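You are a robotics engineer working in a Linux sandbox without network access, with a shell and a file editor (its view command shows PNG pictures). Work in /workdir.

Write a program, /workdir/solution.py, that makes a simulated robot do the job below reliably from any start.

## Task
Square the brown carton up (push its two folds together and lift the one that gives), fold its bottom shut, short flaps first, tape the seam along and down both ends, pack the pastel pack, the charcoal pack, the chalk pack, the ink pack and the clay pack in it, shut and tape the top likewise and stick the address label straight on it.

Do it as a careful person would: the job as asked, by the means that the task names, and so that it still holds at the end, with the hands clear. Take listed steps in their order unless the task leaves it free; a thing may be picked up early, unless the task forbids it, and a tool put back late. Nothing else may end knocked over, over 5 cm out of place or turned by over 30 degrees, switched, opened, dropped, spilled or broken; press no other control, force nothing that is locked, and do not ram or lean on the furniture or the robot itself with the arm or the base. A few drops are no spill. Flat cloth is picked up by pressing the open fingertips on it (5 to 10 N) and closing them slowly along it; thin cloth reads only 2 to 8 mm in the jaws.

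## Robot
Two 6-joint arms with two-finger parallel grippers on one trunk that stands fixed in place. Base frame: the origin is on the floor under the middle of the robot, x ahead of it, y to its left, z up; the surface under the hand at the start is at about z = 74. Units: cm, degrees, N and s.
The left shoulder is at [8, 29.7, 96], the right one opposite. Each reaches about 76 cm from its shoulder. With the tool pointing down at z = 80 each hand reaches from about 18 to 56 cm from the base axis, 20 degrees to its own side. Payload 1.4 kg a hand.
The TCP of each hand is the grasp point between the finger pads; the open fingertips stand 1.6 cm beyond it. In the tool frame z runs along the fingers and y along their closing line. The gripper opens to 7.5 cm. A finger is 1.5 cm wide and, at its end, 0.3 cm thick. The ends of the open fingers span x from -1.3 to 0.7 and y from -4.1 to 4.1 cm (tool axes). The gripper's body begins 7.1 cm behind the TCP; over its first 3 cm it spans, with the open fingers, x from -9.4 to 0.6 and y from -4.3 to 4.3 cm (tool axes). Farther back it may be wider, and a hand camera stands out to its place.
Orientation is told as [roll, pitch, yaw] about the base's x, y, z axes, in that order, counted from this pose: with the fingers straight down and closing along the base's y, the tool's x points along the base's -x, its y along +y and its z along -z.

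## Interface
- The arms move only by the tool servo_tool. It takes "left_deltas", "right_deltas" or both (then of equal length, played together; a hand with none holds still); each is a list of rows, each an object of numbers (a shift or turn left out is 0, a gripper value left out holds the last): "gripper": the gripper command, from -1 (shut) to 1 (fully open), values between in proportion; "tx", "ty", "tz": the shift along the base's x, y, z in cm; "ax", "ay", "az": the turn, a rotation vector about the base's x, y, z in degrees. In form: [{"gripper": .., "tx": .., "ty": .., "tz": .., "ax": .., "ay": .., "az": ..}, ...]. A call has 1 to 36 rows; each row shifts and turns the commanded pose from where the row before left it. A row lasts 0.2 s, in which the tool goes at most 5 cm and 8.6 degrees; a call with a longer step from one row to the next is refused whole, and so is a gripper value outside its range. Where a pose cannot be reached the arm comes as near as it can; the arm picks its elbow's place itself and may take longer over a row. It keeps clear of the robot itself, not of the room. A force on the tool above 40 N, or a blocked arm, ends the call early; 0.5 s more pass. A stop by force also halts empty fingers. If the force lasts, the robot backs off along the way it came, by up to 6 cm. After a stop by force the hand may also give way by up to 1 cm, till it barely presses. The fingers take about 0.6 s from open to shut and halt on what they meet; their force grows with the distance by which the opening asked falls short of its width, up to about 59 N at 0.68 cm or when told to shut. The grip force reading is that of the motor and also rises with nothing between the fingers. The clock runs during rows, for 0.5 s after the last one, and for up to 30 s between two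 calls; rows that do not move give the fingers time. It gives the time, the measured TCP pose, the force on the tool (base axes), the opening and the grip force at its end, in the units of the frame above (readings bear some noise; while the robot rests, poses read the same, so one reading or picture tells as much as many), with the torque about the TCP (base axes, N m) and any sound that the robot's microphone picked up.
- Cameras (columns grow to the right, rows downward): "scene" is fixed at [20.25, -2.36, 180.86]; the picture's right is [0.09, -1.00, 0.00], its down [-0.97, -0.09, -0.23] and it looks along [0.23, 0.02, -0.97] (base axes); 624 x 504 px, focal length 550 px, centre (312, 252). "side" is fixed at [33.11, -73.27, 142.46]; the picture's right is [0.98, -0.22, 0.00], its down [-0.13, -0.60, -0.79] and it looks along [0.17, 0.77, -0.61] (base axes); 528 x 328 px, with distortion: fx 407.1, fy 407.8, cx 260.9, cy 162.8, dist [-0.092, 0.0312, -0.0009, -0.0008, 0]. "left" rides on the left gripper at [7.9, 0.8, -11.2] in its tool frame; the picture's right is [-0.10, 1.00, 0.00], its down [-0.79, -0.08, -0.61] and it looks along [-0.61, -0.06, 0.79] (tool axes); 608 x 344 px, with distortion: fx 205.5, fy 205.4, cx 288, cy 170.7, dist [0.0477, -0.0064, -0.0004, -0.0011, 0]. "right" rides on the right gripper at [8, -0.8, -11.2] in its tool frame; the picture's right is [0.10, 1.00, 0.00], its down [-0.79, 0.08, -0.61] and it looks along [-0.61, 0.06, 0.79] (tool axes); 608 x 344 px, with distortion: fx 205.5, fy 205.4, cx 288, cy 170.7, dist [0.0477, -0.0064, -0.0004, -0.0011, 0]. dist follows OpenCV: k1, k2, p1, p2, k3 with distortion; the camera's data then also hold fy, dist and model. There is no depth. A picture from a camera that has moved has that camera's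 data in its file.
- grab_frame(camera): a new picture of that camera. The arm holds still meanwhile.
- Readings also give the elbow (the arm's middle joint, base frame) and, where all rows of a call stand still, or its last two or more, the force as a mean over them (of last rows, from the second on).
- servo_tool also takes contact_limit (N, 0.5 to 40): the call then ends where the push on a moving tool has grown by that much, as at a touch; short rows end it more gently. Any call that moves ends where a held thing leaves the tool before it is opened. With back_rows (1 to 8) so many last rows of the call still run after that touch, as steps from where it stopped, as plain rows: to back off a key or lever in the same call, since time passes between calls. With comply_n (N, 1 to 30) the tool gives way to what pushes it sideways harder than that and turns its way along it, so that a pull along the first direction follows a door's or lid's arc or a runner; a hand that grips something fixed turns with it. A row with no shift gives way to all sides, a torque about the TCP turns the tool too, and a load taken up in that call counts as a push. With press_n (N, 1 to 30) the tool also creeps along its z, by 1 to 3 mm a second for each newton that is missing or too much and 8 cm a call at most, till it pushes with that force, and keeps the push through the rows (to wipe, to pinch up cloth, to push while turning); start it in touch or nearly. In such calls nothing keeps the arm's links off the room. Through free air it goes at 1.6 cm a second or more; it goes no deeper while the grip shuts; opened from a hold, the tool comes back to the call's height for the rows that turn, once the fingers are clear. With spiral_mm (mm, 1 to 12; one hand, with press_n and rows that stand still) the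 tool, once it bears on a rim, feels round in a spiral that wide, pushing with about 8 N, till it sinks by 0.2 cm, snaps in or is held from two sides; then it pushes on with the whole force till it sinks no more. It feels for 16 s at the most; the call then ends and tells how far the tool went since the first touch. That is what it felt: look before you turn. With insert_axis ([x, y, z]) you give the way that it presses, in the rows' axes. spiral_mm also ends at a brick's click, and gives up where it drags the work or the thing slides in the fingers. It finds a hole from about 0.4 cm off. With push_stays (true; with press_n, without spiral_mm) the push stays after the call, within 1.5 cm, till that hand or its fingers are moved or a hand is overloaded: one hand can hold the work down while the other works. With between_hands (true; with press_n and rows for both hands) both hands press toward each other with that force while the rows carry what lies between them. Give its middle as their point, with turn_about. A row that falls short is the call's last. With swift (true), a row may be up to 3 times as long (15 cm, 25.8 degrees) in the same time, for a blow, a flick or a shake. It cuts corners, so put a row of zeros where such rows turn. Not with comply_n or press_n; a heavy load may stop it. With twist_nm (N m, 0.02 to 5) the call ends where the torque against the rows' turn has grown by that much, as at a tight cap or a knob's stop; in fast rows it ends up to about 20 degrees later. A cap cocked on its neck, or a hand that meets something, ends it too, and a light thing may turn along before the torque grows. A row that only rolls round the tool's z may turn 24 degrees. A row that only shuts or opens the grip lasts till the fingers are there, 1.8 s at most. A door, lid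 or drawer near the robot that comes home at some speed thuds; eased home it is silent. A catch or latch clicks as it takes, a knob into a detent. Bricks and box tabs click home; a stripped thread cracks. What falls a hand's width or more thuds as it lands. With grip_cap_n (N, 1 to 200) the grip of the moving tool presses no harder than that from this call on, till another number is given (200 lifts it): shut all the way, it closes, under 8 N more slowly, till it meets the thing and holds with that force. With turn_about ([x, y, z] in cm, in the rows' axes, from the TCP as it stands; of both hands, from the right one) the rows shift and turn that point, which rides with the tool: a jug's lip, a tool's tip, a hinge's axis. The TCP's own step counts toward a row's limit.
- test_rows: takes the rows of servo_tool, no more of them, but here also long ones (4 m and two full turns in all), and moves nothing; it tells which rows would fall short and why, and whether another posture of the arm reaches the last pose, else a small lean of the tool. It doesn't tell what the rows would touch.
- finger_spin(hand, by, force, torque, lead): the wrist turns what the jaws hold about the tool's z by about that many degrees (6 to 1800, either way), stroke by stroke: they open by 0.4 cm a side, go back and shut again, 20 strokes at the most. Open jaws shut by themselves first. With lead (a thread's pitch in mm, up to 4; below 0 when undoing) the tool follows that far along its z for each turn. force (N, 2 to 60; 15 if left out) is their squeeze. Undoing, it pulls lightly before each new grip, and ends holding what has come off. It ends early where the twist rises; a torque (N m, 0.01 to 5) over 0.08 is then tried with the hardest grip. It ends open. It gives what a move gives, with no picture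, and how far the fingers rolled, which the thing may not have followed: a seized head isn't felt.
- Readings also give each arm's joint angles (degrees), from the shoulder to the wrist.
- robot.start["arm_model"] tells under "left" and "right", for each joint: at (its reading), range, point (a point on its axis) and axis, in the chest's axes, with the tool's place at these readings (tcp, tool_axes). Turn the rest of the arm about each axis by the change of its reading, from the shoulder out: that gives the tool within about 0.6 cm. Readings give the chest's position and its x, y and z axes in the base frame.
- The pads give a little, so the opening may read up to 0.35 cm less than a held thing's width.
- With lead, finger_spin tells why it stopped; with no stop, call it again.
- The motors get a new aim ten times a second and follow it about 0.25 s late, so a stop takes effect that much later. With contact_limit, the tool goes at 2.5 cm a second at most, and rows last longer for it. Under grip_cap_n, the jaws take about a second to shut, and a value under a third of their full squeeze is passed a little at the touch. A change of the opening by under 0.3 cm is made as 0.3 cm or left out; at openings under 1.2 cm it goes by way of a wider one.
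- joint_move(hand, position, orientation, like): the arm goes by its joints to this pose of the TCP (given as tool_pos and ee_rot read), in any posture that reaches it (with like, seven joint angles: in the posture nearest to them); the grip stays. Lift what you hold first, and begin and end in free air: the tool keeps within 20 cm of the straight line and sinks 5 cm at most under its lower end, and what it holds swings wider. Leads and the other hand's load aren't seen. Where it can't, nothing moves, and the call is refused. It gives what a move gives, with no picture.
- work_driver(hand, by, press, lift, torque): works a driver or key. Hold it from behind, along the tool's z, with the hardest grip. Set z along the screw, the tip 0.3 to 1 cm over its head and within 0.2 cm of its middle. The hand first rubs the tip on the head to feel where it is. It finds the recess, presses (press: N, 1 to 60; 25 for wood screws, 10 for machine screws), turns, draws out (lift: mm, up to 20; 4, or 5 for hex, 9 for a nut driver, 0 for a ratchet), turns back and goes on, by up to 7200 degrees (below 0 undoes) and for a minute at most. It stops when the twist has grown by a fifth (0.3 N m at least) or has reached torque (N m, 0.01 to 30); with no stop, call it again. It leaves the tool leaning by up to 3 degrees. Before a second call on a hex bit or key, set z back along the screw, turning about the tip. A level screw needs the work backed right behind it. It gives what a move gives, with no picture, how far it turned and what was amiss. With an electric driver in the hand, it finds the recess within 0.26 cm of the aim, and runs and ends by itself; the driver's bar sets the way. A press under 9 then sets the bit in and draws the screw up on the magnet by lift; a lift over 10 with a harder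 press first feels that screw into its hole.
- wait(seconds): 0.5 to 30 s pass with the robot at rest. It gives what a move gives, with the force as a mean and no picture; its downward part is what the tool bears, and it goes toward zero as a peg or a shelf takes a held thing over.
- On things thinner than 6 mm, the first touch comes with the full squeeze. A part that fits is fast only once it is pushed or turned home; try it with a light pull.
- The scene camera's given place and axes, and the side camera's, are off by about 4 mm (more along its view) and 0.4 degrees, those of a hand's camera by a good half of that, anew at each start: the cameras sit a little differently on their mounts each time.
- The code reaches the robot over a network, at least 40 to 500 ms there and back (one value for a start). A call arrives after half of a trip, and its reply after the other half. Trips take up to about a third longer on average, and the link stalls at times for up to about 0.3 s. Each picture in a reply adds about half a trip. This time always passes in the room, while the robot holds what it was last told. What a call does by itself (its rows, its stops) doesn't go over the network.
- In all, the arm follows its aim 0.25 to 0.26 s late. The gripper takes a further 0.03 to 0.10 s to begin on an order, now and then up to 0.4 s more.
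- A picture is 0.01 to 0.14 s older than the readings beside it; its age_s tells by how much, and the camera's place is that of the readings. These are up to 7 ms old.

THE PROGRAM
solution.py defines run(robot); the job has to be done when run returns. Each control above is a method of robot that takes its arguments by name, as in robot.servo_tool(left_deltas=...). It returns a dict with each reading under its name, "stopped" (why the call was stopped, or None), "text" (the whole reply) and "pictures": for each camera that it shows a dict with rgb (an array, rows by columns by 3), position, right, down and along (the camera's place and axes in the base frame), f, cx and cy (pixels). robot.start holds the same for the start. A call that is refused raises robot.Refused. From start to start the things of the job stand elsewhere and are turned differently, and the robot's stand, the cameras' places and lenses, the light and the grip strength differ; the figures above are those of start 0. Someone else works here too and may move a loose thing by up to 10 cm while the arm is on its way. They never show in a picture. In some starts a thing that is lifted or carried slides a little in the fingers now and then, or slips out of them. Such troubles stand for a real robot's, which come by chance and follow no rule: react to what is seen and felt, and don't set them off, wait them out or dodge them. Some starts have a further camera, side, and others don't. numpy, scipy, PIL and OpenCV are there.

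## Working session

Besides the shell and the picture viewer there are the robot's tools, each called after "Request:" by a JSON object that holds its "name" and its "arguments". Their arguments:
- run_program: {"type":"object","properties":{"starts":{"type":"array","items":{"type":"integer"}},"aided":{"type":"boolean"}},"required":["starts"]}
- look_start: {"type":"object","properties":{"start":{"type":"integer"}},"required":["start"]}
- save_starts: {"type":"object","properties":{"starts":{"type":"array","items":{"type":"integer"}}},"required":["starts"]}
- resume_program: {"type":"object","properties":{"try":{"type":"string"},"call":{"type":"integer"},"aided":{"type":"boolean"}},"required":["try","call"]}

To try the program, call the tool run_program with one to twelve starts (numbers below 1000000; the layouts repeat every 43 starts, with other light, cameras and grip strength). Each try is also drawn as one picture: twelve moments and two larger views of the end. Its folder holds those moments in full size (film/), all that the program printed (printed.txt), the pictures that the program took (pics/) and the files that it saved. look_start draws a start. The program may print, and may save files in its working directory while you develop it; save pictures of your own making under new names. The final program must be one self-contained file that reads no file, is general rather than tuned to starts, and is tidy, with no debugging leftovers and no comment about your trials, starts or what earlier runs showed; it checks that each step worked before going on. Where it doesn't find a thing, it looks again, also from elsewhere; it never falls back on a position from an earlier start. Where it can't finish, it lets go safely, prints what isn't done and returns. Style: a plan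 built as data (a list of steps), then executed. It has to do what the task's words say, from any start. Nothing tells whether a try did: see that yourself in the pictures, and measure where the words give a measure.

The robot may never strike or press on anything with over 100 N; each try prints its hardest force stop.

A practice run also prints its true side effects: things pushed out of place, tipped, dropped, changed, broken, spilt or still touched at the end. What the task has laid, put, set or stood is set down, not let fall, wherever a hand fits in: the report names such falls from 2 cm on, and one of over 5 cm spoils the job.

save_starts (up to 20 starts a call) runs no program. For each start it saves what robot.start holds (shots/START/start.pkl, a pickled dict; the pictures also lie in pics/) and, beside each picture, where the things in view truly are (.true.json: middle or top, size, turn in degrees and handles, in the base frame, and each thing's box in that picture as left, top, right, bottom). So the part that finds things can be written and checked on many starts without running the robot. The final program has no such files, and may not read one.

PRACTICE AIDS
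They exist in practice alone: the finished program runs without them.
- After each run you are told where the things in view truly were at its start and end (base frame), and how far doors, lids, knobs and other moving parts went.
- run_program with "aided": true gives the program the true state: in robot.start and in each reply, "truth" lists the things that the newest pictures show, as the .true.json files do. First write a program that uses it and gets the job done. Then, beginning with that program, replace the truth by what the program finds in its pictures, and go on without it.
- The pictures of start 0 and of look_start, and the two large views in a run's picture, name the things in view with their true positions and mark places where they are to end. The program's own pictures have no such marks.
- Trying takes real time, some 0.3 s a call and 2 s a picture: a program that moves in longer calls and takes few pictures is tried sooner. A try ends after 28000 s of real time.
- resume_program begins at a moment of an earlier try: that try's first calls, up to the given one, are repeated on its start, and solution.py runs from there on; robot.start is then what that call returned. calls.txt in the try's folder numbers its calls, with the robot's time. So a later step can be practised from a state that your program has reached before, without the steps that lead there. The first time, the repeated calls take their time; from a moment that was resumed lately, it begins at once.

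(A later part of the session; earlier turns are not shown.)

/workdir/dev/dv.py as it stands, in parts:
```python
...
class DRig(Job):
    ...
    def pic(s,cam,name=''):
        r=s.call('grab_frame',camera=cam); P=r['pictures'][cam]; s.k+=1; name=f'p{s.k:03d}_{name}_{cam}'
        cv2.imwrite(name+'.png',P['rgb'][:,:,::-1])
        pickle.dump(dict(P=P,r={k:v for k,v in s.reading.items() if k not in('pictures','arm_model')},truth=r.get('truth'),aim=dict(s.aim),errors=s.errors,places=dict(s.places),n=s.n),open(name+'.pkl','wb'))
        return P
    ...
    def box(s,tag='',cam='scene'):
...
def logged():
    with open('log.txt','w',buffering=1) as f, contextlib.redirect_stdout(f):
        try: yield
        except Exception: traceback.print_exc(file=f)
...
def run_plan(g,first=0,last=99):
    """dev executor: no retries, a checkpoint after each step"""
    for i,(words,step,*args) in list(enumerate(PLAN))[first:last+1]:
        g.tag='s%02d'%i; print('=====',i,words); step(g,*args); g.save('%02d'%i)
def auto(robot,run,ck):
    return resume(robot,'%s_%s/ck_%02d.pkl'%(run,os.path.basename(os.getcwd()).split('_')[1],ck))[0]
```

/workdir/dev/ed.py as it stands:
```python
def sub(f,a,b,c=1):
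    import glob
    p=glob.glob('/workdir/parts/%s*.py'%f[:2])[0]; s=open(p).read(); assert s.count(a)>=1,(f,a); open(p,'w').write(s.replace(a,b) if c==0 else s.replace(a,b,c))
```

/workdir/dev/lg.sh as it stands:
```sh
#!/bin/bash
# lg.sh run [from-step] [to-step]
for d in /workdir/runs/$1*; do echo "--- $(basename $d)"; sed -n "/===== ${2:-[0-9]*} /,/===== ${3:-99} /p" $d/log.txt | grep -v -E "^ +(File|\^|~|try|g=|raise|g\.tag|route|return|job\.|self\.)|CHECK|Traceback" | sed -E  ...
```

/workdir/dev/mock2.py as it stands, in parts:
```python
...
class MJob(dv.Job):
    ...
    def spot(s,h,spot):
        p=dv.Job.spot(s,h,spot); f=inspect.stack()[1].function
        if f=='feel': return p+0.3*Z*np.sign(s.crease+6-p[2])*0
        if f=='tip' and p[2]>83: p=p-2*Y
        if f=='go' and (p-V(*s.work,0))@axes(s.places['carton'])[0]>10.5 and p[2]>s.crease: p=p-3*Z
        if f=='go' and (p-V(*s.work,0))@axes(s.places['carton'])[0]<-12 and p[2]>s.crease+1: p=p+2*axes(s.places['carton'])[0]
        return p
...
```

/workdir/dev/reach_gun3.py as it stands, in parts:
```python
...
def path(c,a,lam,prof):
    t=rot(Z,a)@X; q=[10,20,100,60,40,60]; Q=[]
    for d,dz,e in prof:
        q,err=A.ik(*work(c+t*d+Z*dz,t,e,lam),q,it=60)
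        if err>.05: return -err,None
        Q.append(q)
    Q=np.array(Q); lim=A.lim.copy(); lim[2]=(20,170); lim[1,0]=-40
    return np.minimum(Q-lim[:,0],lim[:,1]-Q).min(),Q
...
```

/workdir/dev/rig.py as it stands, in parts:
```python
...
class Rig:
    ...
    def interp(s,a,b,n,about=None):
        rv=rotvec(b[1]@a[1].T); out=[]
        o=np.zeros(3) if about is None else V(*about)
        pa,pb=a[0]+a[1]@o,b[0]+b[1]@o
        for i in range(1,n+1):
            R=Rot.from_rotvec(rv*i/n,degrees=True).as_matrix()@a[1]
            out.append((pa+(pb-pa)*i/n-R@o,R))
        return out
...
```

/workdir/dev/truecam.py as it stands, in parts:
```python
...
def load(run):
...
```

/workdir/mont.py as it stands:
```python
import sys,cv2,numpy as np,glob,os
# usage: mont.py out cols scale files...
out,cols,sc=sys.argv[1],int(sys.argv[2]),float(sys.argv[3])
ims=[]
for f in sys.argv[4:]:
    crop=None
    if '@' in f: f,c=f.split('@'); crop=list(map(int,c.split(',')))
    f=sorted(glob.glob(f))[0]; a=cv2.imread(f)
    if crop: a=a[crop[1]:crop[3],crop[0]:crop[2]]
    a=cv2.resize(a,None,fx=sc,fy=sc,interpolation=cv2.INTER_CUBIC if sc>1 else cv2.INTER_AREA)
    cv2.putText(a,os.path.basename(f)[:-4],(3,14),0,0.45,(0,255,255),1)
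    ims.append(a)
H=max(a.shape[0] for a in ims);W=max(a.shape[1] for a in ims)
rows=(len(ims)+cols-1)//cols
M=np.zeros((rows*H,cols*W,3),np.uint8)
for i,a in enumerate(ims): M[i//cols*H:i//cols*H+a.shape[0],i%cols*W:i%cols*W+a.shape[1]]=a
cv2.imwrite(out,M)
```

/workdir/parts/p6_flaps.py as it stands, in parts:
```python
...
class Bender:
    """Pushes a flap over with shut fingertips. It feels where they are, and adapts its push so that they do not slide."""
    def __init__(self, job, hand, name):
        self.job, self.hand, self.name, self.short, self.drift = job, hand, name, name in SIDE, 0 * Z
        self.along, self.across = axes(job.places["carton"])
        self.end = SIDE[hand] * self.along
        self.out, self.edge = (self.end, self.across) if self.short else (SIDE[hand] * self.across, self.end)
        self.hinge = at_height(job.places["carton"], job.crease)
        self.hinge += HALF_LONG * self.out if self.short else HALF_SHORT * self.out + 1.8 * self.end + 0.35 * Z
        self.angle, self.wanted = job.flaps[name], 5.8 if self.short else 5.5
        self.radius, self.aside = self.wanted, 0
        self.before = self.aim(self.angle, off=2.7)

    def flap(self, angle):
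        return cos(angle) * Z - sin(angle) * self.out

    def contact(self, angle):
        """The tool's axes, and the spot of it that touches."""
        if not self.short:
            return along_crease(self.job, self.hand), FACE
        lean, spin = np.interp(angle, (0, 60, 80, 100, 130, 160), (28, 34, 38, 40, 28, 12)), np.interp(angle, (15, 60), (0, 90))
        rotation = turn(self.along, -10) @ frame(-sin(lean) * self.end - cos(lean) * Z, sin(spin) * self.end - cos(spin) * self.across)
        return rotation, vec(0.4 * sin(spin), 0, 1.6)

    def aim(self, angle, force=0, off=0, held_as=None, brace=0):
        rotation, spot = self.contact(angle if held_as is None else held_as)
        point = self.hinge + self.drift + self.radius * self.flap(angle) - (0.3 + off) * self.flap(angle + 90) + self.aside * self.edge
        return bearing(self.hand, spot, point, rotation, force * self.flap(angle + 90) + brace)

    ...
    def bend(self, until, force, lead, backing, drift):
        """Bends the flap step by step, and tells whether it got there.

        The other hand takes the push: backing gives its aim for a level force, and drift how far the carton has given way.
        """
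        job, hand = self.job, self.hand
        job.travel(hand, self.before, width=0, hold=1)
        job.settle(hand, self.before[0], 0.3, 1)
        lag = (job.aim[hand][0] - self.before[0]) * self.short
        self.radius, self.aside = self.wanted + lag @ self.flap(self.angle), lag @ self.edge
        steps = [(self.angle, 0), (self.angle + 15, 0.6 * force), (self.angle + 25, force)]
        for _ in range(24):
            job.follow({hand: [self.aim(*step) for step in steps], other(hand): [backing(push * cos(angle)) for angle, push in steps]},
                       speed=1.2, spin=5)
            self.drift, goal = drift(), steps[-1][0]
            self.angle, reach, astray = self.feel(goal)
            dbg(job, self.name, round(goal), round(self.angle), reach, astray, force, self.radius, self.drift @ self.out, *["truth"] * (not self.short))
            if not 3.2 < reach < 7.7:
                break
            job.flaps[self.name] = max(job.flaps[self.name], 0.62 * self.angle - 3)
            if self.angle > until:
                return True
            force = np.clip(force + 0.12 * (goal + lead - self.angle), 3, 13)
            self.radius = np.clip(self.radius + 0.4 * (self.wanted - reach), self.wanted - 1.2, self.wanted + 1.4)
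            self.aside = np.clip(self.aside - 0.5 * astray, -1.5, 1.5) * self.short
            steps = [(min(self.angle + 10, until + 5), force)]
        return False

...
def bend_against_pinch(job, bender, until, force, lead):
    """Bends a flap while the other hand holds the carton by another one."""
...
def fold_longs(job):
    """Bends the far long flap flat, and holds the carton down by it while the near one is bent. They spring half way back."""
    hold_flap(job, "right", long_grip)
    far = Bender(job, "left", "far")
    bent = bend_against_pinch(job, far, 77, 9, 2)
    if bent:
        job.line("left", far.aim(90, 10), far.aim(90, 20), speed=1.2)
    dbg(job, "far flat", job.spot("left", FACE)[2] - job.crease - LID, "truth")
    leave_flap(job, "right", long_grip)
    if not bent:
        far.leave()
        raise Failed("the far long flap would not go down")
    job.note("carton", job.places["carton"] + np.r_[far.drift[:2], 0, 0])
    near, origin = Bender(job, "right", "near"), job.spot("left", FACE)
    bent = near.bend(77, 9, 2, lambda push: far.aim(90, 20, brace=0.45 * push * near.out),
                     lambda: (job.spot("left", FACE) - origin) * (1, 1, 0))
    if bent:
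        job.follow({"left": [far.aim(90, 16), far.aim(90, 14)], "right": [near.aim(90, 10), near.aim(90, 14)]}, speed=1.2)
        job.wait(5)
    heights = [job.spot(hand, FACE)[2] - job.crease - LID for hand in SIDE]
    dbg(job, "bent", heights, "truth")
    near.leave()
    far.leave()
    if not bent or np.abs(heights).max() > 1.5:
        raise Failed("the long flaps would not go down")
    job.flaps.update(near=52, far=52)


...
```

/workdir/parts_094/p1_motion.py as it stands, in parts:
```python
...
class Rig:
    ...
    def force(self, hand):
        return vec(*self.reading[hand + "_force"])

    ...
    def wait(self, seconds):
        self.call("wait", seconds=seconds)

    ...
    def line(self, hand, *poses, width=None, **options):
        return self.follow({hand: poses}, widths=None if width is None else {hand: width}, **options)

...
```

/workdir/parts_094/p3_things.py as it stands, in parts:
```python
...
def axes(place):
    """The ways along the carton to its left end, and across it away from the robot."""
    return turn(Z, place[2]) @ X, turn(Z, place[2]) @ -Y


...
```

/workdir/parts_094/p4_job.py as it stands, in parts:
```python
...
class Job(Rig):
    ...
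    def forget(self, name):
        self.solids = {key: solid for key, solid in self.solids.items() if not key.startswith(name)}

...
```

```bash
cd /workdir/runs/095_start39 && ls pics | head -30; cat calls.txt | tail -20 | cut -c1-200; ls film
```

```text
192_scene.json
192_scene.png
194_scene.json
194_scene.png
196_scene.json
196_scene.png
198_scene.json
198_scene.png
200_scene.json
200_scene.png
202_scene.json
202_scene.png
153 268.3 s wait
154 268.4 s grab_frame
155 271.7 s servo_tool
156 274.3 s servo_tool
157 275.4 s servo_tool
158 278.2 s servo_tool
159 278.3 s grab_frame
160 279.4 s servo_tool
161 279.5 s grab_frame
162 280.6 s servo_tool
163 280.7 s grab_frame
164 281.8 s servo_tool
165 281.9 s grab_frame
166 283.0 s servo_tool
167 283.2 s grab_frame
168 284.1 s servo_tool
169 284.2 s grab_frame
170 285.9 s servo_tool
171 287.1 s servo_tool
172 289.7 s servo_tool
00_268s.png
01_278s.png
02_278s.png
03_280s.png
04_281s.png
05_281s.png
06_282s.png
07_282s.png
08_283s.png
09_284s.png
10_284s.png
11_290s.png
```

```bash
cd /workdir/runs/095_start39 && python3 -c "
from PIL import Image; print(Image.open('film/05_281s.png').size)"; python3 ../../mont.py ../../v/m.png 4 1 film/01_278s.png film/05_281s.png film/07_282s.png film/08_283s.png
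```

```text
(640, 400)
```

View /workdir/v/m.png

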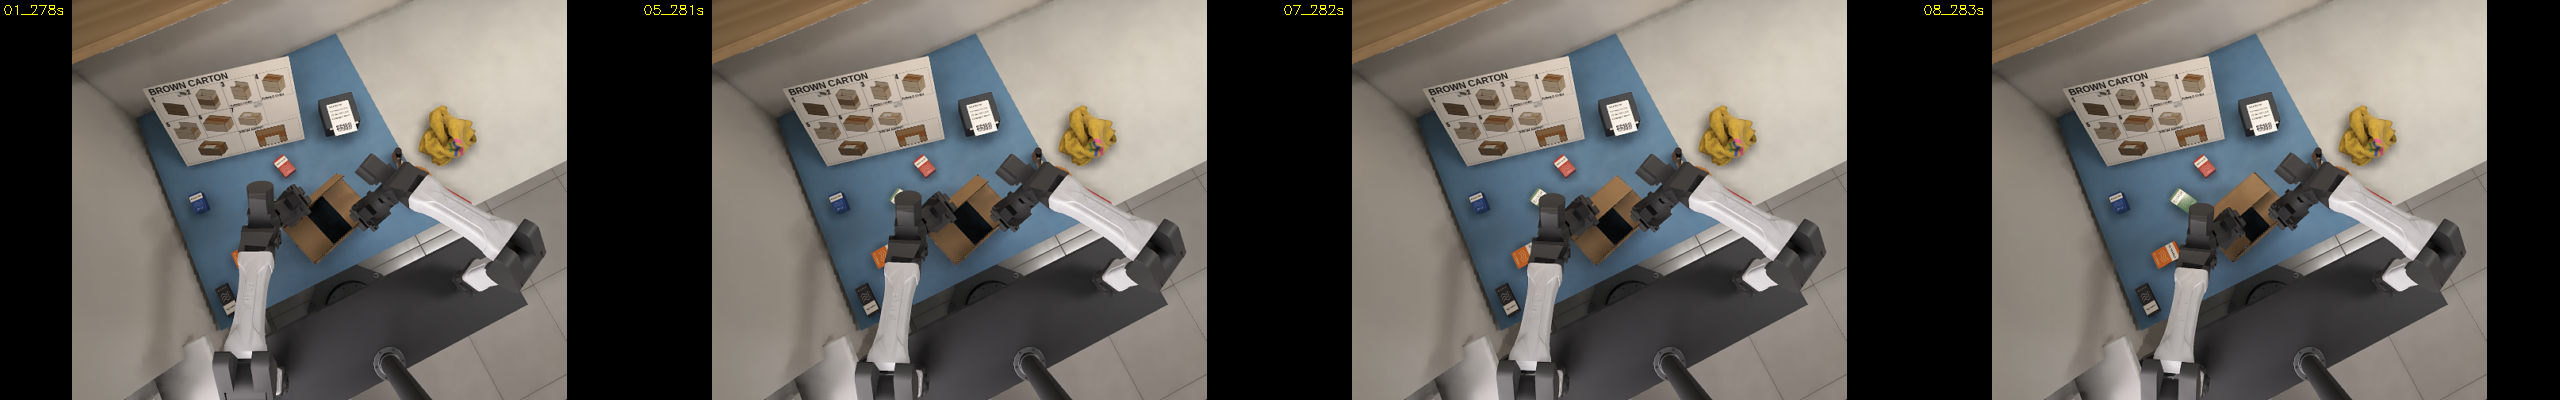

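```bash
cd /workdir/dev && export OMP_NUM_THREADS=1 && cat > t2.py <<'EOF'
from dv import *
class R: start=pickle.load(open('../shots/0/start.pkl','rb'))
g=Job(R); g.forget('things'); g.places['carton']=vec(39,-1.5,106)
for h,n in(('left','far'),('right','near')):
  b=Bender(g,h,n); A=np.array([b.end,-b.out,Z])
  for a in(30,70):
    p0=b.aim(a); t=lambda P:A@(P[0]+P[1]@FACE)
    C=np.array([t(b.aim(a,0,brace=f))-t(p0) for f in A]).T; print(h,a,'\n',C)
  b.radius=6.1
  for a,f in((47,9.2),(53,9.9),(72,9.1)): print(a,f,t(b.aim(a,f))-A@b.hinge)
EOF
python3 t2.py; cat ../runs/095_start39/pics/200_scene.json | head -c 600
```

```text
left 30 
 [[ 0.4  -0.02 -0.32]
 [-0.02  0.69 -0.21]
 [-0.32 -0.2   0.67]]
left 70 
 [[ 0.41  0.01 -0.35]
 [ 0.    0.68 -0.22]
 [-0.36 -0.22  0.66]]
47 9.2 [ 2.72 10.18 -0.5 ]
53 9.9 [ 3.27 10.73 -1.56]
72 9.1 [ 3.62  9.88 -3.39]
right 30 
 [[ 0.37  0.05 -0.18]
 [ 0.05  0.63  0.1 ]
 [-0.18  0.11  0.39]]
right 70 
 [[ 0.39  0.06 -0.19]
 [ 0.06  0.64  0.12]
 [-0.18  0.13  0.4 ]]
47 9.2 [1.69 7.54 2.54]
53 9.9 [1.91 7.62 1.54]
72 9.1 [ 1.86  6.4  -0.94]
{"position": [27.08, 6.37, 185.21], "right": [-0.4319, -0.9019, 0.0], "down": [-0.8838, 0.4232, -0.1996], "along": [0.18, -0.0862, -0.9799], "f": 414.4, "cx": 312.0, "cy": 252.0, "age_s": 0.092}
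```

```bash
cd /workdir/dev && export OMP_NUM_THREADS=1 && cat > e1.py <<'EOF'
from ed import *
sub('p6','''        self.angle, self.wanted = job.flaps[name], 5.8 if self.short else 5.5
        self.radius, self.aside = self.wanted, 0
''','''        self.angle, self.farther, self.aside = job.flaps[name], 0, 0
''')
sub('p6','''    def contact(self, angle):''','''    def radius(self, angle):
        """How far from the crease the fingertips should be."""
        return 5.8 if self.short else np.interp(angle, (25, 70), (5.4, 4.3))

    def contact(self, angle):''')
sub('p6','''        point = self.hinge + self.drift + self.radius * self.flap(angle) - (0.3 + off) * self.flap(angle + 90) + self.aside * self.edge
''','''        point = self.hinge + self.drift + self.aside * self.edge
        point += (self.radius(angle) + self.farther) * self.flap(angle) - (0.3 + off) * self.flap(angle + 90)
''')
sub('p6','''self.radius, self.aside = self.wanted + lag @ self.flap(self.angle), lag @ self.edge''','''self.farther, self.aside = lag @ self.flap(self.angle), lag @ self.edge''')
sub('p6','''force, self.radius, self.drift''','''force, self.farther, self.drift''')
sub('p6','''self.radius = np.clip(self.radius + 0.4 * (self.wanted - reach), self.wanted - 1.2, self.wanted + 1.4)''','''self.farther = np.clip(self.farther + 0.4 * (self.radius(self.angle) - reach), -1.2, 1.4 if self.short else 0.5)''')
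sub('p6','''        self.radius, self.aside = self.wanted, 0
''','''        self.farther = self.aside = 0
''')
sub('p6','if not 3.2 < reach < 7.7','if not 2.8 < reach < 7.7')
sub('p6','far, 77, 9, 2','far, 72, 9, 2')
sub('p6','near.bend(77, 9, 2','near.bend(72, 9, 2')
sub('p6','''    if bent:
        job.line("left", far.aim(90, 10), far.aim(90, 20), speed=1.2)''','''    if bent:
        job.line("left", far.aim(90, 11), far.aim(90, 20), speed=1.2)''')
EOF
python3 e1.py; LAST=9 python3 mock2.py 39 | tail -1
```

```text
39 f23 W[40  0] t233
```

Request:
{"name": "resume_program", "arguments": {"try": "090_start39", "call": 155, "aided": true}}

```text
start 39: the program ran to its end; ended at 315 s after 36 calls; force stops 0; side effects: none; picture: runs/096_start39/film.png
truly, at the start (base frame, cm): brown carton middle [33.1, 3.2, 74.2], turned -80.0 degrees; pastel pack middle [41.2, 26.0, 75.2], turned -178.0 degrees; brown carton inside top [28.7, 2.5, 81.8], turned -80.0 degrees; charcoal pack middle [30.7, 37.0, 75.1], turned 94.0 degrees; chalk pack middle [55.1, 13.8, 75.4], turned -60.0 degrees; ink pack middle [63.8, 33.4, 76.0], turned -92.0 degrees; clay pack middle [63.3, 2.5, 75.2], turned -75.0 degrees; address label middle [68.5, -21.7, 81.5], turned -100.0 degrees; brown carton front bottom flap middle [24.3, 1.8, 74.2], turned to 0.0 degrees (shut 90.0, open 0.0); brown carton left bottom flap middle [24.1, 5.3, 74.8], turned to 0.0 degrees (shut 90.0, open 0.0); brown carton back bottom flap middle [26.8, -13.0, 75.1], turned to 0.0 degrees (shut 90.0, open 0.0); brown carton left wall middle [32.5, 6.7, 74.8], turned to 2.0 degrees (shut 90.0, open 0.0); brown carton back wall middle [35.6, -11.5, 75.1], turned to 178.0 degrees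 (shut 90.0, open 0.0); brown carton right bottom flap middle [27.8, -16.4, 74.4], turned to -0.0 degrees (shut 90.0, open 0.0); brown carton right wall middle [36.2, -15.0, 74.4], turned to 2.0 degrees (shut 90.0, open 0.0); brown carton front top flap middle [41.8, 4.7, 74.2], turned to 0.0 degrees (shut 90.0, open 0.0)
truly, at the end (base frame, cm): brown carton middle [50.5, 4.3, 86.6], turned 114.0 degrees; brown carton inside top [43.5, 1.2, 91.1], turned 114.0 degrees; charcoal pack middle [30.7, 37.0, 75.1], turned 94.0 degrees; chalk pack middle [55.1, 13.8, 75.4], turned -60.0 degrees; ink pack middle [63.8, 33.4, 76.0], turned -92.0 degrees; clay pack middle [63.3, 2.5, 75.2], turned -75.0 degrees; address label middle [68.5, -21.7, 81.5], turned -100.0 degrees; brown carton front bottom flap middle [47.8, 3.1, 94.1], turned to 50.7 degrees (shut 90.0, open 0.0); brown carton back bottom flap middle [36.2, -1.4, 95.5], turned to -1.1 degrees (shut 90.0, open 0.0); brown carton left bottom flap middle [46.6, -5.2, 90.8], turned to 98.5 degrees (shut 90.0, open 0.0); brown carton right bottom flap middle [40.2, 8.2, 90.8], turned to 98.4 degrees (shut 90.0, open 0.0); brown carton back wall middle [36.2, -1.4, 86.6], turned to 92.6 degrees (shut 90.0, open 0.0); brown carton left wall middle [48.0, -8.7, 86.6], turned to 87.4 degrees (shut 90.0, open 0.0); brown carton right wall middle [38.8, 11.7, 86.6], turned to 87.4 degrees (shut 90.0, open 0.0); brown carton front top flap middle [50.4, 4.3, 77.8], turned to 1.7 degrees (shut 90.0, open 0.0); brown carton back top flap middle [36.2, -1.4, 77.8], turned to -1.3 degrees (shut 90.0, open 0.0)
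truly, parts that move: brown carton front bottom flap turns from 90 (shut) to 0 (open) degrees: 0 at the start, -3.4 to 90.8 on the way, 50.7 at the end; brown carton left bottom flap turns from 90 (shut) to 0 (open) degrees: 0 at the start, 0 to 98.5 on the way, 98.5 at the end; brown carton back bottom flap turns from 90 (shut) to 0 (open) degrees: 0 at the start, -2.2 to 7.2 on the way, -1.1 at the end; brown carton left wall turns from 90 (shut) to 0 (open) degrees: 2 at the start, 2 to 92.5 on the way, 87.4 at the end; brown carton back wall turns from 90 (shut) to 0 (open) degrees: 178 at the start, 87.5 to 178 on the way, 92.6 at the end; brown carton right bottom flap turns from 90 (shut) to 0 (open) degrees: -0 at the start, -0 to 146.6 on the way, 98.4 at the end; brown carton right wall turns from 90 (shut) to 0 (open) degrees: 2 at the start, 2 to 92.5 on the way, 87.4 at the end; brown carton front top flap turns from 90 (shut) to 0 (open) degrees: 0 at the start, -3.6 to 1.7 on the way, 1.7 at the end
```

```bash
cd /workdir && dev/lg.sh 096
```

```text
--- 096_start39
===== 9 fold the bottom's long flaps
[159 t278] far 25 34 4.6 0.2 9 0.0 -0.5 | c [38.8 -1.4 86.7] yaw 106 shear 92 fb24 lb98 rb93
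[161 t279] far 44 39 4.6 0.3 8.1 0.2 -0.8 | c [38.6 -1.5 86.7] yaw 106 shear 92 bb3 fb28 lb98 rb93
[163 t280] far 49 42 4.6 0.2 9.0 0.4 -0.9 | c [38.4 -1.6 86.7] yaw 106 shear 92 bb3 fb30 ft-3 lb98 rb93
[165 t281] far 52 44 4.5 0.2 10.1 0.5 -1.0 | c [38.4 -1.6 86.7] yaw 106 shear 92 bb3 fb33 ft-4 lb98 rb93
[167 t282] far 54 54 4.7 0.2 11.2 0.5 -1.0 | c [38.4 -1.6 86.7] yaw 106 shear 92 bb3 fb50 ft-4 lb98 rb93
[169 t284] far 64 77 5.3 0.5 11.5 0.5 -0.8 | c [39.2 -1.2 86.7] yaw 106 shear 91 fb91 lb98 rb94
[172 t287] far flat -5.8 | c [40.8 -0.9 86.8] yaw 104 shear 92 fb87 lb98 rb138
[178 t297] near 25 39 7.0 -0.0 9 0.0 0.2 | c [42.3 0.8 87.5] yaw 113 shear 92 bb7 fb90 lb98 rb147
[180 t298] near 49 58 5.0 0.8 7.5 -0.8 -0.2 | c [42.8 1.1 87.3] yaw 115 shear 92 bb6 fb90 lb98 rb146
[182 t299] near 68 64 4.7 0.8 6.7 -0.9 -0.4 | c [43. 1.2 87.1] yaw 116 shear 92 bb6 fb90 lb98 rb145
[184 t301] near 74 71 4.5 1.0 7.5 -1.0 -0.4 | c [43. 1.5 86.6] yaw 117 shear 92 bb5 fb90 lb98 rb142
[186 t302] near 77 75 4.4 1.1 8.1 -1.1 -0.4 | c [43. 1.5 86.6] yaw 117 shear 92 bb5 fb90 lb98 rb142
[189 t309] bent [-6.4, 0.9] | c [43.1 1.6 86.6] yaw 117 shear 92 bb5 fb90 lb98 rb142
dv.Failed: the long flaps would not go down
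```

```bash
cd /workdir/runs/096_start39 && ls pics/*.png | head -12; python3 ../../mont.py ../../v/m.png 3 4 pics/200_scene.png@250,210,390,330 pics/202_scene.png@250,210,390,330 pics/204_scene.png@250,210,390,330
```

```text
pics/192_scene.png
pics/194_scene.png
pics/196_scene.png
pics/198_scene.png
pics/200_scene.png
pics/202_scene.png
pics/205_scene.png
pics/211_scene.png
pics/213_scene.png
pics/215_scene.png
pics/217_scene.png
pics/219_scene.pngTraceback (most recent call last):
  File "/workdir/runs/096_start39/../../mont.py", line 8, in <module>
    f=sorted(glob.glob(f))[0]; a=cv2.imread(f)
      ~~~~~~~~~~~~~~~~~~~~^^^
IndexError: list index out of range
```

View /workdir/v/m.png

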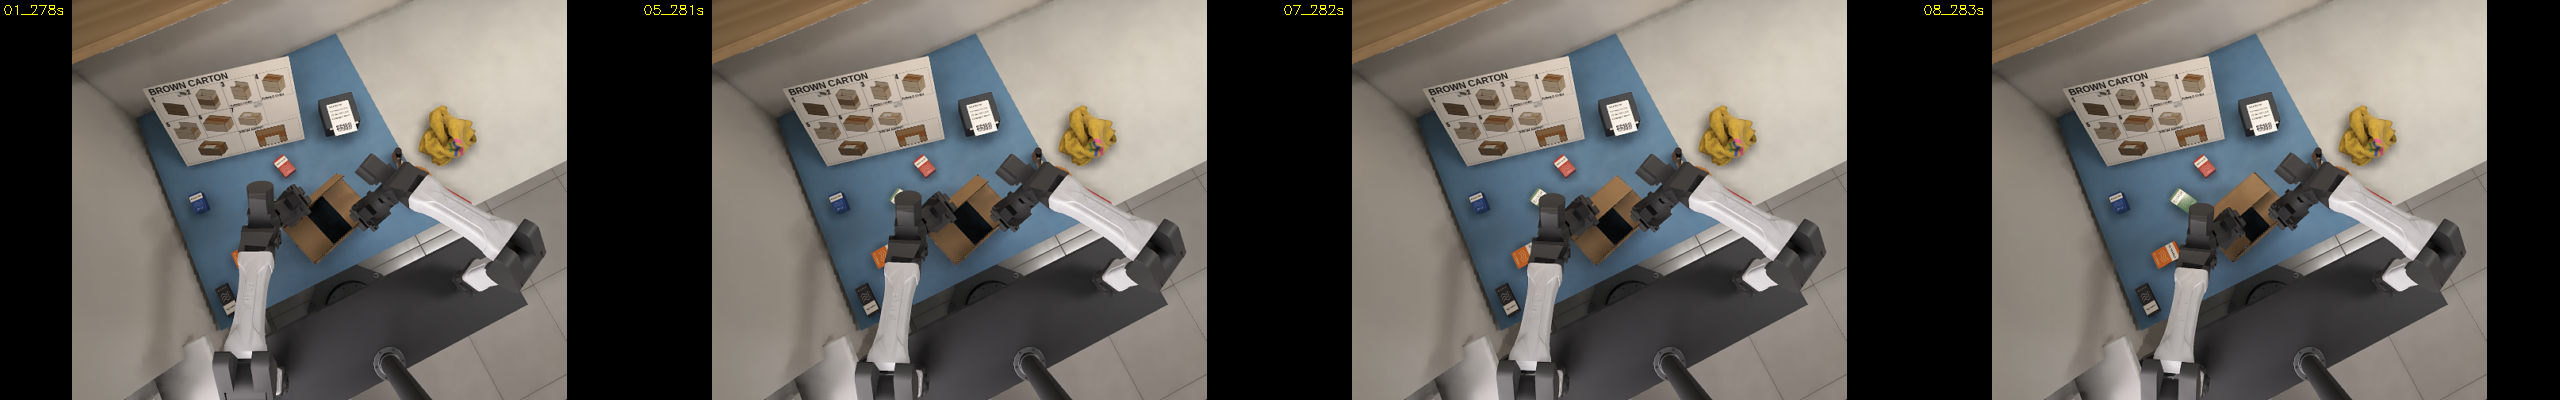

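```bash
cd /workdir/runs/096_start39 && python3 ../../mont.py ../../v/m.png 3 4 pics/200_scene.png@230,210,370,330 pics/202_scene.png@230,210,370,330 pics/205_scene.png@230,210,370,330
```

```text
(no output)
```

View /workdir/v/m.png

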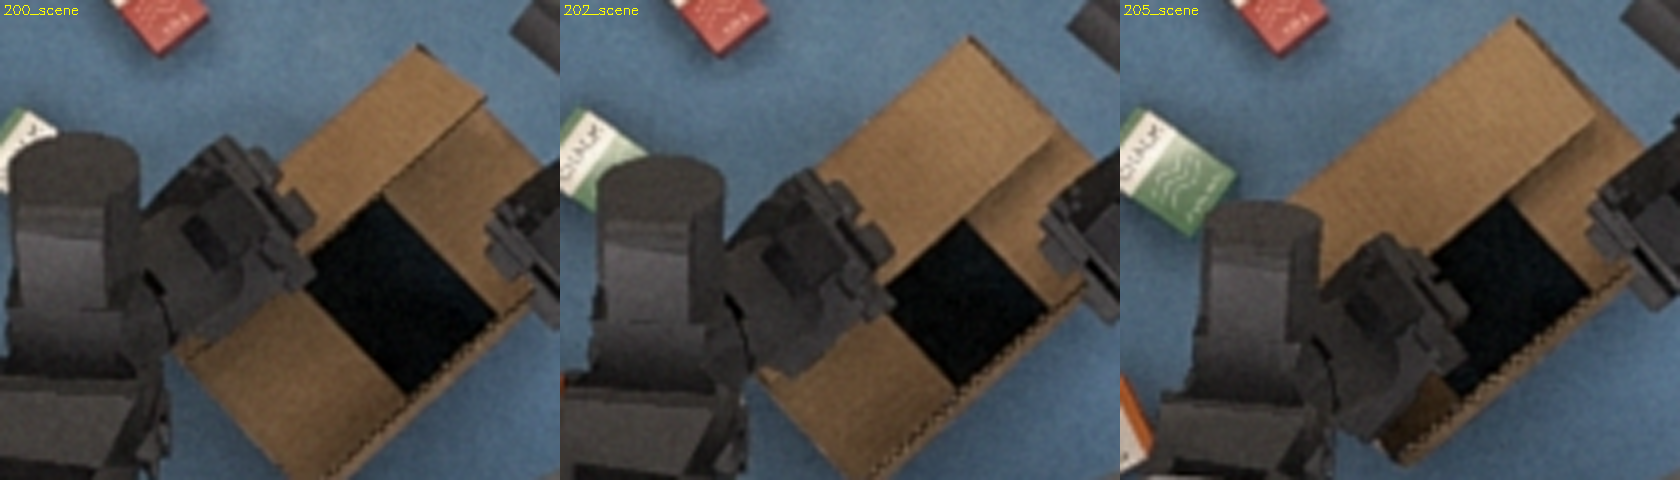

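```bash
cd /workdir && cat > solution.py <<'EOF'
import sys; sys.path.insert(0,'/workdir/dev')
from dv import *
import dv
def run(robot):
    with logged():
        g=auto(robot,'090',8); print(g.places['carton']); g.box('start')
        old=Bender.feel
        def feel(s,goal):
            a=old(s,goal); g.wait(0.6); b=old(s,goal); g.pic(s.hand,'f'); print('   ',vec(*a),vec(*b),g.force(s.hand),A@(g.spot(s.hand,FACE)-s.hinge)); return b
        Bender.feel=feel
        al,ac=axes(g.places['carton']); A=np.array([al,-ac,Z])
        far=Bender(g,'left','far'); bend_against_pinch(g,far,58,9,2)
EOF
```

```text
(no output)
```

Request:
{"name": "resume_program", "arguments": {"try": "090_start39", "call": 155, "aided": true}}

```text
start 39: the program ran to its end; ended at 291 s after 24 calls; force stops 0; side effects: parcel back bottom is still touched; parcel front bottom is still touched; picture: runs/097_start39/film.png
truly, at the start (base frame, cm): brown carton middle [33.1, 3.2, 74.2], turned -80.0 degrees; pastel pack middle [41.2, 26.0, 75.2], turned -178.0 degrees; brown carton inside top [28.7, 2.5, 81.8], turned -80.0 degrees; charcoal pack middle [30.7, 37.0, 75.1], turned 94.0 degrees; chalk pack middle [55.1, 13.8, 75.4], turned -60.0 degrees; ink pack middle [63.8, 33.4, 76.0], turned -92.0 degrees; clay pack middle [63.3, 2.5, 75.2], turned -75.0 degrees; address label middle [68.5, -21.7, 81.5], turned -100.0 degrees; brown carton front bottom flap middle [24.3, 1.8, 74.2], turned to 0.0 degrees (shut 90.0, open 0.0); brown carton left bottom flap middle [24.1, 5.3, 74.8], turned to 0.0 degrees (shut 90.0, open 0.0); brown carton back bottom flap middle [26.8, -13.0, 75.1], turned to 0.0 degrees (shut 90.0, open 0.0); brown carton left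 wall middle [32.5, 6.7, 74.8], turned to 2.0 degrees (shut 90.0, open 0.0); brown carton back wall middle [35.6, -11.5, 75.1], turned to 178.0 degrees (shut 90.0, open 0.0); brown carton right bottom flap middle [27.8, -16.4, 74.4], turned to -0.0 degrees (shut 90.0, open 0.0); brown carton right wall middle [36.2, -15.0, 74.4], turned to 2.0 degrees (shut 90.0, open 0.0); brown carton front top flap middle [41.8, 4.7, 74.2], turned to 0.0 degrees (shut 90.0, open 0.0)
truly, at the end (base frame, cm): brown carton middle [45.8, 0.8, 86.7], turned 106.0 degrees; pastel pack middle [41.2, 26.0, 75.2], turned -178.0 degrees; brown carton inside top [38.4, -1.2, 91.2], turned 106.0 degrees; charcoal pack middle [30.7, 37.0, 75.1], turned 94.0 degrees; chalk pack middle [55.1, 13.8, 75.4], turned -60.0 degrees; ink pack middle [63.8, 33.4, 76.0], turned -92.0 degrees; clay pack middle [63.3, 2.5, 75.2], turned -75.0 degrees; address label middle [68.5, -21.7, 81.5], turned -100.0 degrees; brown carton front bottom flap middle [42.4, -0.1, 93.2], turned to 67.6 degrees (shut 90.0, open 0.0); brown carton back bottom flap middle [31.4, -3.8, 95.6], turned to 3.3 degrees (shut 90.0, open 0.0); brown carton right bottom flap middle [36.6, 5.6, 91.1], turned to 93.4 degrees (shut 90.0, open 0.0); brown carton left bottom flap middle [40.3, -8.7, 90.8], turned to 98.5 degrees (shut 90.0, open 0.0); brown carton back wall middle [31.2, -3.9, 86.7], turned to 87.6 degrees (shut 90.0, open 0.0); brown carton left wall middle [41.5, -12.3, 86.8], turned to 92.4 degrees (shut 90.0, open 0.0); brown carton right wall middle [35.4, 9.2, 86.6], turned to 92.4 degrees (shut 90.0, open 0.0); brown carton front top flap middle [46.0, 0.8, 77.8], turned to -3.2 degrees (shut 90.0, open 0.0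)
truly, parts that move: brown carton front bottom flap turns from 90 (shut) to 0 (open) degrees: 0 at the start, -3.4 to 67.6 on the way, 67.6 at the end; brown carton left bottom flap turns from 90 (shut) to 0 (open) degrees: 0 at the start, 0 to 98.5 on the way, 98.5 at the end; brown carton back bottom flap turns from 90 (shut) to 0 (open) degrees: 0 at the start, 0 to 3.3 on the way, 3.3 at the end; brown carton left wall turns from 90 (shut) to 0 (open) degrees: 2 at the start, 2 to 92.4 on the way, 92.4 at the end; brown carton back wall turns from 90 (shut) to 0 (open) degrees: 178 at the start, 87.6 to 178 on the way, 87.6 at the end; brown carton right bottom flap turns from 90 (shut) to 0 (open) degrees: -0 at the start, -0 to 93.4 on the way, 93.4 at the end; brown carton right wall turns from 90 (shut) to 0 (open) degrees: 2 at the start, 2 to 92.4 on the way, 92.4 at the end; brown carton front top flap turns from 90 (shut) to 0 (open) degrees: 0 at the start, -3.2 to 0 on the way, -3.2 at the end
```

```bash
cd /workdir && cat runs/097*/log.txt; cd runs/097*; python3 ../../mont.py ../../v/m.png 3 1 p0*_f_left.png
```

```text
[ 39.57  -0.55 103.28  88.46]
start c [39.8 -1.2 86.7] yaw 104.0 axis [[0.01, 0.0, 1.0]] shear 92.4 fb-3 lb98 rb93 F [ 3. -2.  2.] [-1.  0.  0.]
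   route left [156] clearance [-0.2  1.2  3.   7.   8.8  9.2  9.4  8.7  6.2  3.6  1. ]
    [33.85  4.74  0.14] [34.52  4.77  0.13] [8.4 1.9 4.7] [0.05 2.85 4.06]
[162 t279] far 25 35 4.8 0.1 9 0.0 -0.4 | c [38.9 -1.4 86.7] yaw 106 shear 92 fb24 lb98 rb93
    [38.71  4.66  0.18] [38.78  4.66  0.16] [7.2 1.8 7. ] [0.04 3.38 3.85]
[166 t282] far 45 39 4.7 0.2 8.1 0.2 -0.7 | c [38.7 -1.5 86.7] yaw 106 shear 92 bb3 fb29 lb98 rb93
    [41.09  4.64  0.08] [41.28  4.64  0.06] [7.  1.5 8.3] [-0.03  3.61  3.71]
[170 t284] far 49 41 4.6 0.1 9.0 0.3 -0.8 | c [38.6 -1.5 86.7] yaw 106 shear 92 bb3 fb30 ft-3 lb98 rb93
    [50.37  4.74  0.05] [52.23  4.74  0.06] [7.1 0.9 7.3] [-0.03  4.33  3.14]
[174 t287] far 51 52 4.7 0.1 10.2 0.5 -0.8 | c [38.6 -1.5 86.7] yaw 106 shear 92 bb3 fb44 ft-3 lb98 rb93
    [66.85  4.8   0.09] [67.29  4.81  0.1 ] [6.8 0.6 7.1] [-0.03  5.14  2.12]
[178 t290] far 62 67 4.8 0.1 10.3 0.5 -0.8 | c [38.6 -1.5 86.7] yaw 106 shear 92 bb3 fb65 ft-3 lb98 rb93
```

View /workdir/v/m.png

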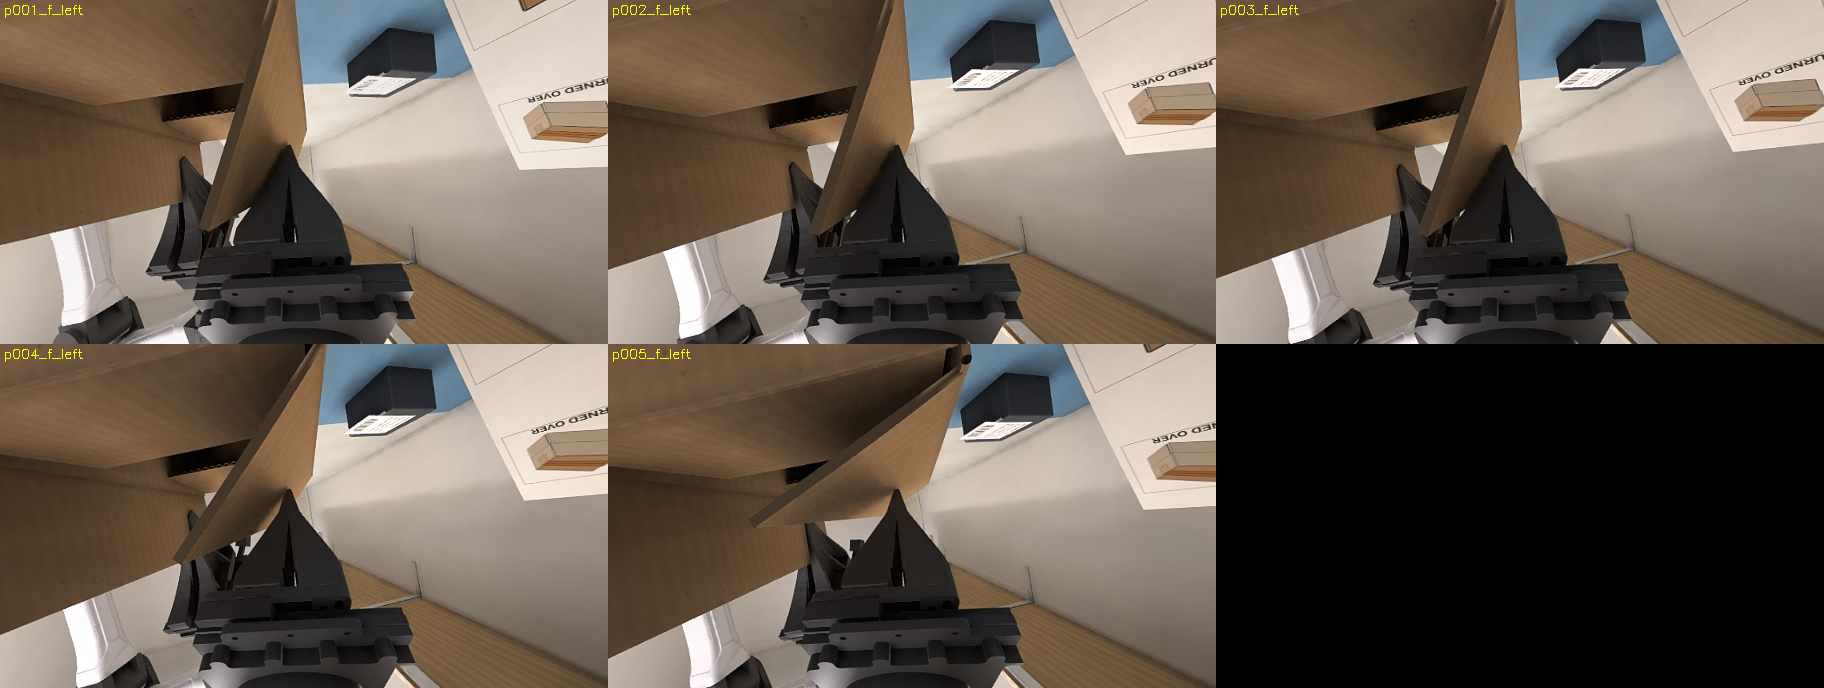

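```bash
cd /workdir/dev && export OMP_NUM_THREADS=1 && cat > e1.py <<'EOF'
from ed import *
sub('p6','np.interp(angle, (25, 70), (5.4, 4.3))','np.interp(angle, (25, 70), (5.7, 4.3))')
sub('p6','''rotation, force * self.flap(angle + 90) + brace)''','''rotation, force * self.flap(90 + (angle if self.short else np.interp(angle, (0, 48, 70), (0, 48, 90)))) + brace)''')
sub('p6','far, 72, 9, 2','far, 60, 9, 0')
sub('p6','near.bend(72, 9, 2','near.bend(60, 9, 0')
sub('p6','far.aim(90, 11), far.aim(90, 20)','far.aim(90, 13), far.aim(90, 20)')
sub('p6','"right": [near.aim(90, 10), near.aim(90, 14)]','"right": [near.aim(90, 13), near.aim(90, 14)]')
EOF
python3 e1.py; cat > ../solution.py <<'EOF'
import sys; sys.path.insert(0,'/workdir/dev')
from dv import *
def run(robot):
    with logged():
        g=auto(robot,'090',8); run_plan(g,9,99)
EOF
```

```text
(no output)
```

Request:
{"name": "resume_program", "arguments": {"try": "090_start39", "call": 155, "aided": true}}

```text
start 39: the program ran to its end; ended at 297 s after 22 calls; force stops 1, the hardest at 100 N; side effects: parcel back bottom is still touched; parcel right bottom is still touched; parcel front bottom is still touched; picture: runs/098_start39/film.png
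truly, at the start (base frame, cm): brown carton middle [33.1, 3.2, 74.2], turned -80.0 degrees; pastel pack middle [41.2, 26.0, 75.2], turned -178.0 degrees; brown carton inside top [28.7, 2.5, 81.8], turned -80.0 degrees; charcoal pack middle [30.7, 37.0, 75.1], turned 94.0 degrees; chalk pack middle [55.1, 13.8, 75.4], turned -60.0 degrees; ink pack middle [63.8, 33.4, 76.0], turned -92.0 degrees; clay pack middle [63.3, 2.5, 75.2], turned -75.0 degrees; address label middle [68.5, -21.7, 81.5], turned -100.0 degrees; brown carton front bottom flap middle [24.3, 1.8, 74.2], turned to 0.0 degrees (shut 90.0, open 0.0); brown carton left bottom flap middle [24.1, 5.3, 74.8], turned to 0.0 degrees (shut 90.0, open 0.0); brown carton back bottom flap middle [26.8, -13.0, 75.1], turned to 0.0 degrees (shut 90.0, open 0.0); brown carton left wall middle [32.5, 6.7, 74.8], turned to 2.0 degrees (shut 90.0, open 0.0); brown carton back wall middle [35.6, -11.5, 75.1], turned to 178.0 degrees (shut 90.0, open 0.0); brown carton right bottom flap middle [27.8, -16.4, 74.4], turned to -0.0 degrees (shut 90.0, open 0.0); brown carton right wall middle [36.2, -15.0, 74.4], turned to 2.0 degrees (shut 90.0, open 0.0); brown carton front top flap middle [41.8, 4.7, 74.2], turned to 0.0 degrees (shut 90.0, open 0.0)
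truly, at the end (base frame, cm): brown carton middle [50.1, 5.3, 86.6], turned 116.0 degrees; pastel pack middle [41.2, 26.0, 75.2], turned -178.0 degrees; brown carton inside top [43.2, 2.0, 91.1], turned 116.0 degrees; charcoal pack middle [30.7, 37.0, 75.1], turned 94.0 degrees; chalk pack middle [55.1, 13.8, 75.4], turned -60.0 degrees; ink pack middle [63.8, 33.4, 76.0], turned -92.0 degrees; clay pack middle [63.3, 2.5, 75.2], turned -75.0 degrees; address label middle [68.5, -21.7, 81.5], turned -100.0 degrees; brown carton back bottom flap middle [36.1, -0.7, 95.5], turned to 1.2 degrees (shut 90.0, open 0.0); brown carton right bottom flap middle [39.4, 9.7, 88.8], turned to 131.5 degrees (shut 90.0, open 0.0); brown carton back wall middle [36.0, -0.8, 86.6], turned to 92.3 degrees (shut 90.0, open 0.0); brown carton right wall middle [38.2, 12.4, 86.6], turned to 87.7 degrees (shut 90.0, open 0.0); brown carton front bottom flap middle [46.6, 3.7, 91.7], turned to 90.6 degrees (shut 90.0, open 0.0); brown carton back top flap middle [35.9, -0.8, 77.8], turned to -0.7 degrees (shut 90.0, open 0.0); brown carton right top flap middle [38.2, 12.4, 78.1], turned to 0.0 degrees (shut 90.0, open 0.0); brown carton left bottom flap middle [46.4, -4.4, 90.6], turned to 100.6 degrees (shut 90.0, open 0.0)
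truly, parts that move: brown carton front bottom flap turns from 90 (shut) to 0 (open) degrees: 0 at the start, -3.4 to 90.6 on the way, 90.6 at the end; brown carton left bottom flap turns from 90 (shut) to 0 (open) degrees: 0 at the start, 0 to 100.8 on the way, 100.6 at the end; brown carton back bottom flap turns from 90 (shut) to 0 (open) degrees: 0 at the start, 0 to 2.8 on the way, 1.2 at the end; brown carton left wall turns from 90 (shut) to 0 (open) degrees: 2 at the start, 2 to 92.4 on the way, 91.7 at the end; brown carton back wall turns from 90 (shut) to 0 (open) degrees: 178 at the start, 87.6 to 178 on the way, 92.3 at the end; brown carton right bottom flap turns from 90 (shut) to 0 (open) degrees: -0 at the start, -0 to 131.5 on the way, 131.5 at the end; brown carton right wall turns from 90 (shut) to 0 (open) degrees: 2 at the start, 2 to 92.4 on the way, 87.7 at the end; brown carton front top flap turns from 90 (shut) to 0 (open) degrees: 0 at the start, -2.5 to 0.9 on the way, 0.9 at the end
```

```bash
cd /workdir && dev/lg.sh 098
```

```text
--- 098_start39
===== 9 fold the bottom's long flaps
[159 t278] far 25 32 5.2 0.1 9 0.0 -0.4 | c [39. -1.5 86.7] yaw 106 shear 92 fb23 lb98 rb93
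[161 t279] far 42 37 5.1 0.1 8.1 0.1 -0.6 | c [38.8 -1.5 86.7] yaw 106 shear 92 bb3 fb28 lb98 rb93
[163 t280] far 47 39 4.9 0.0 8.8 0.2 -0.7 | c [38.8 -1.6 86.7] yaw 106 shear 92 bb3 fb29 lb98 rb93
[165 t281] far 49 43 4.8 -0.0 9.7 0.3 -0.7 | c [38.8 -1.6 86.7] yaw 106 shear 92 bb3 fb34 lb98 rb93
[167 t282] far 53 56 5.0 -0.0 10.5 0.4 -0.7 | c [38.8 -1.6 86.7] yaw 106 shear 92 bb3 fb50 lb98 rb93
[169 t284] far 65 71 4.7 0.1 10.1 0.3 -0.5 | c [39. -1.5 86.7] yaw 106 shear 92 fb71 lb98 rb93
[172 t287] far flat -0.3 | c [39. -1.5 86.7] yaw 105 shear 92 fb90 lb98 rb93
 !! [177] stopped in row 10 (left hand): the force on the tool passed its limit at 100 N (the readings are from after th
[177] l t296.8 p[36.9 5.2 87.3] e[5.6 -3.2 3.9] r[-9. -14. -1.] m50 F[-0.4 1.1 3.9] w0.0
[177] r t296.8 p[36.7 -4.5 98.2] e[-2.3 0.4 0.1] r[1. 5. 1.] m33 F[1.6 0.6 0.9] w0.0
 bent = near.bend(60, 9, 0, lambda push: far.aim(90, 20, brace=0.45 * push * near.out),
 lambda: (job.spot("left", FACE) - origin) * (1, 1, 0))
 speed=1.2, spin=5)
dv.Failed: the move was stopped: stopped in row 10 (left hand): the force on the tool passed its limit at 100 N (the readings are from after the stop)
```

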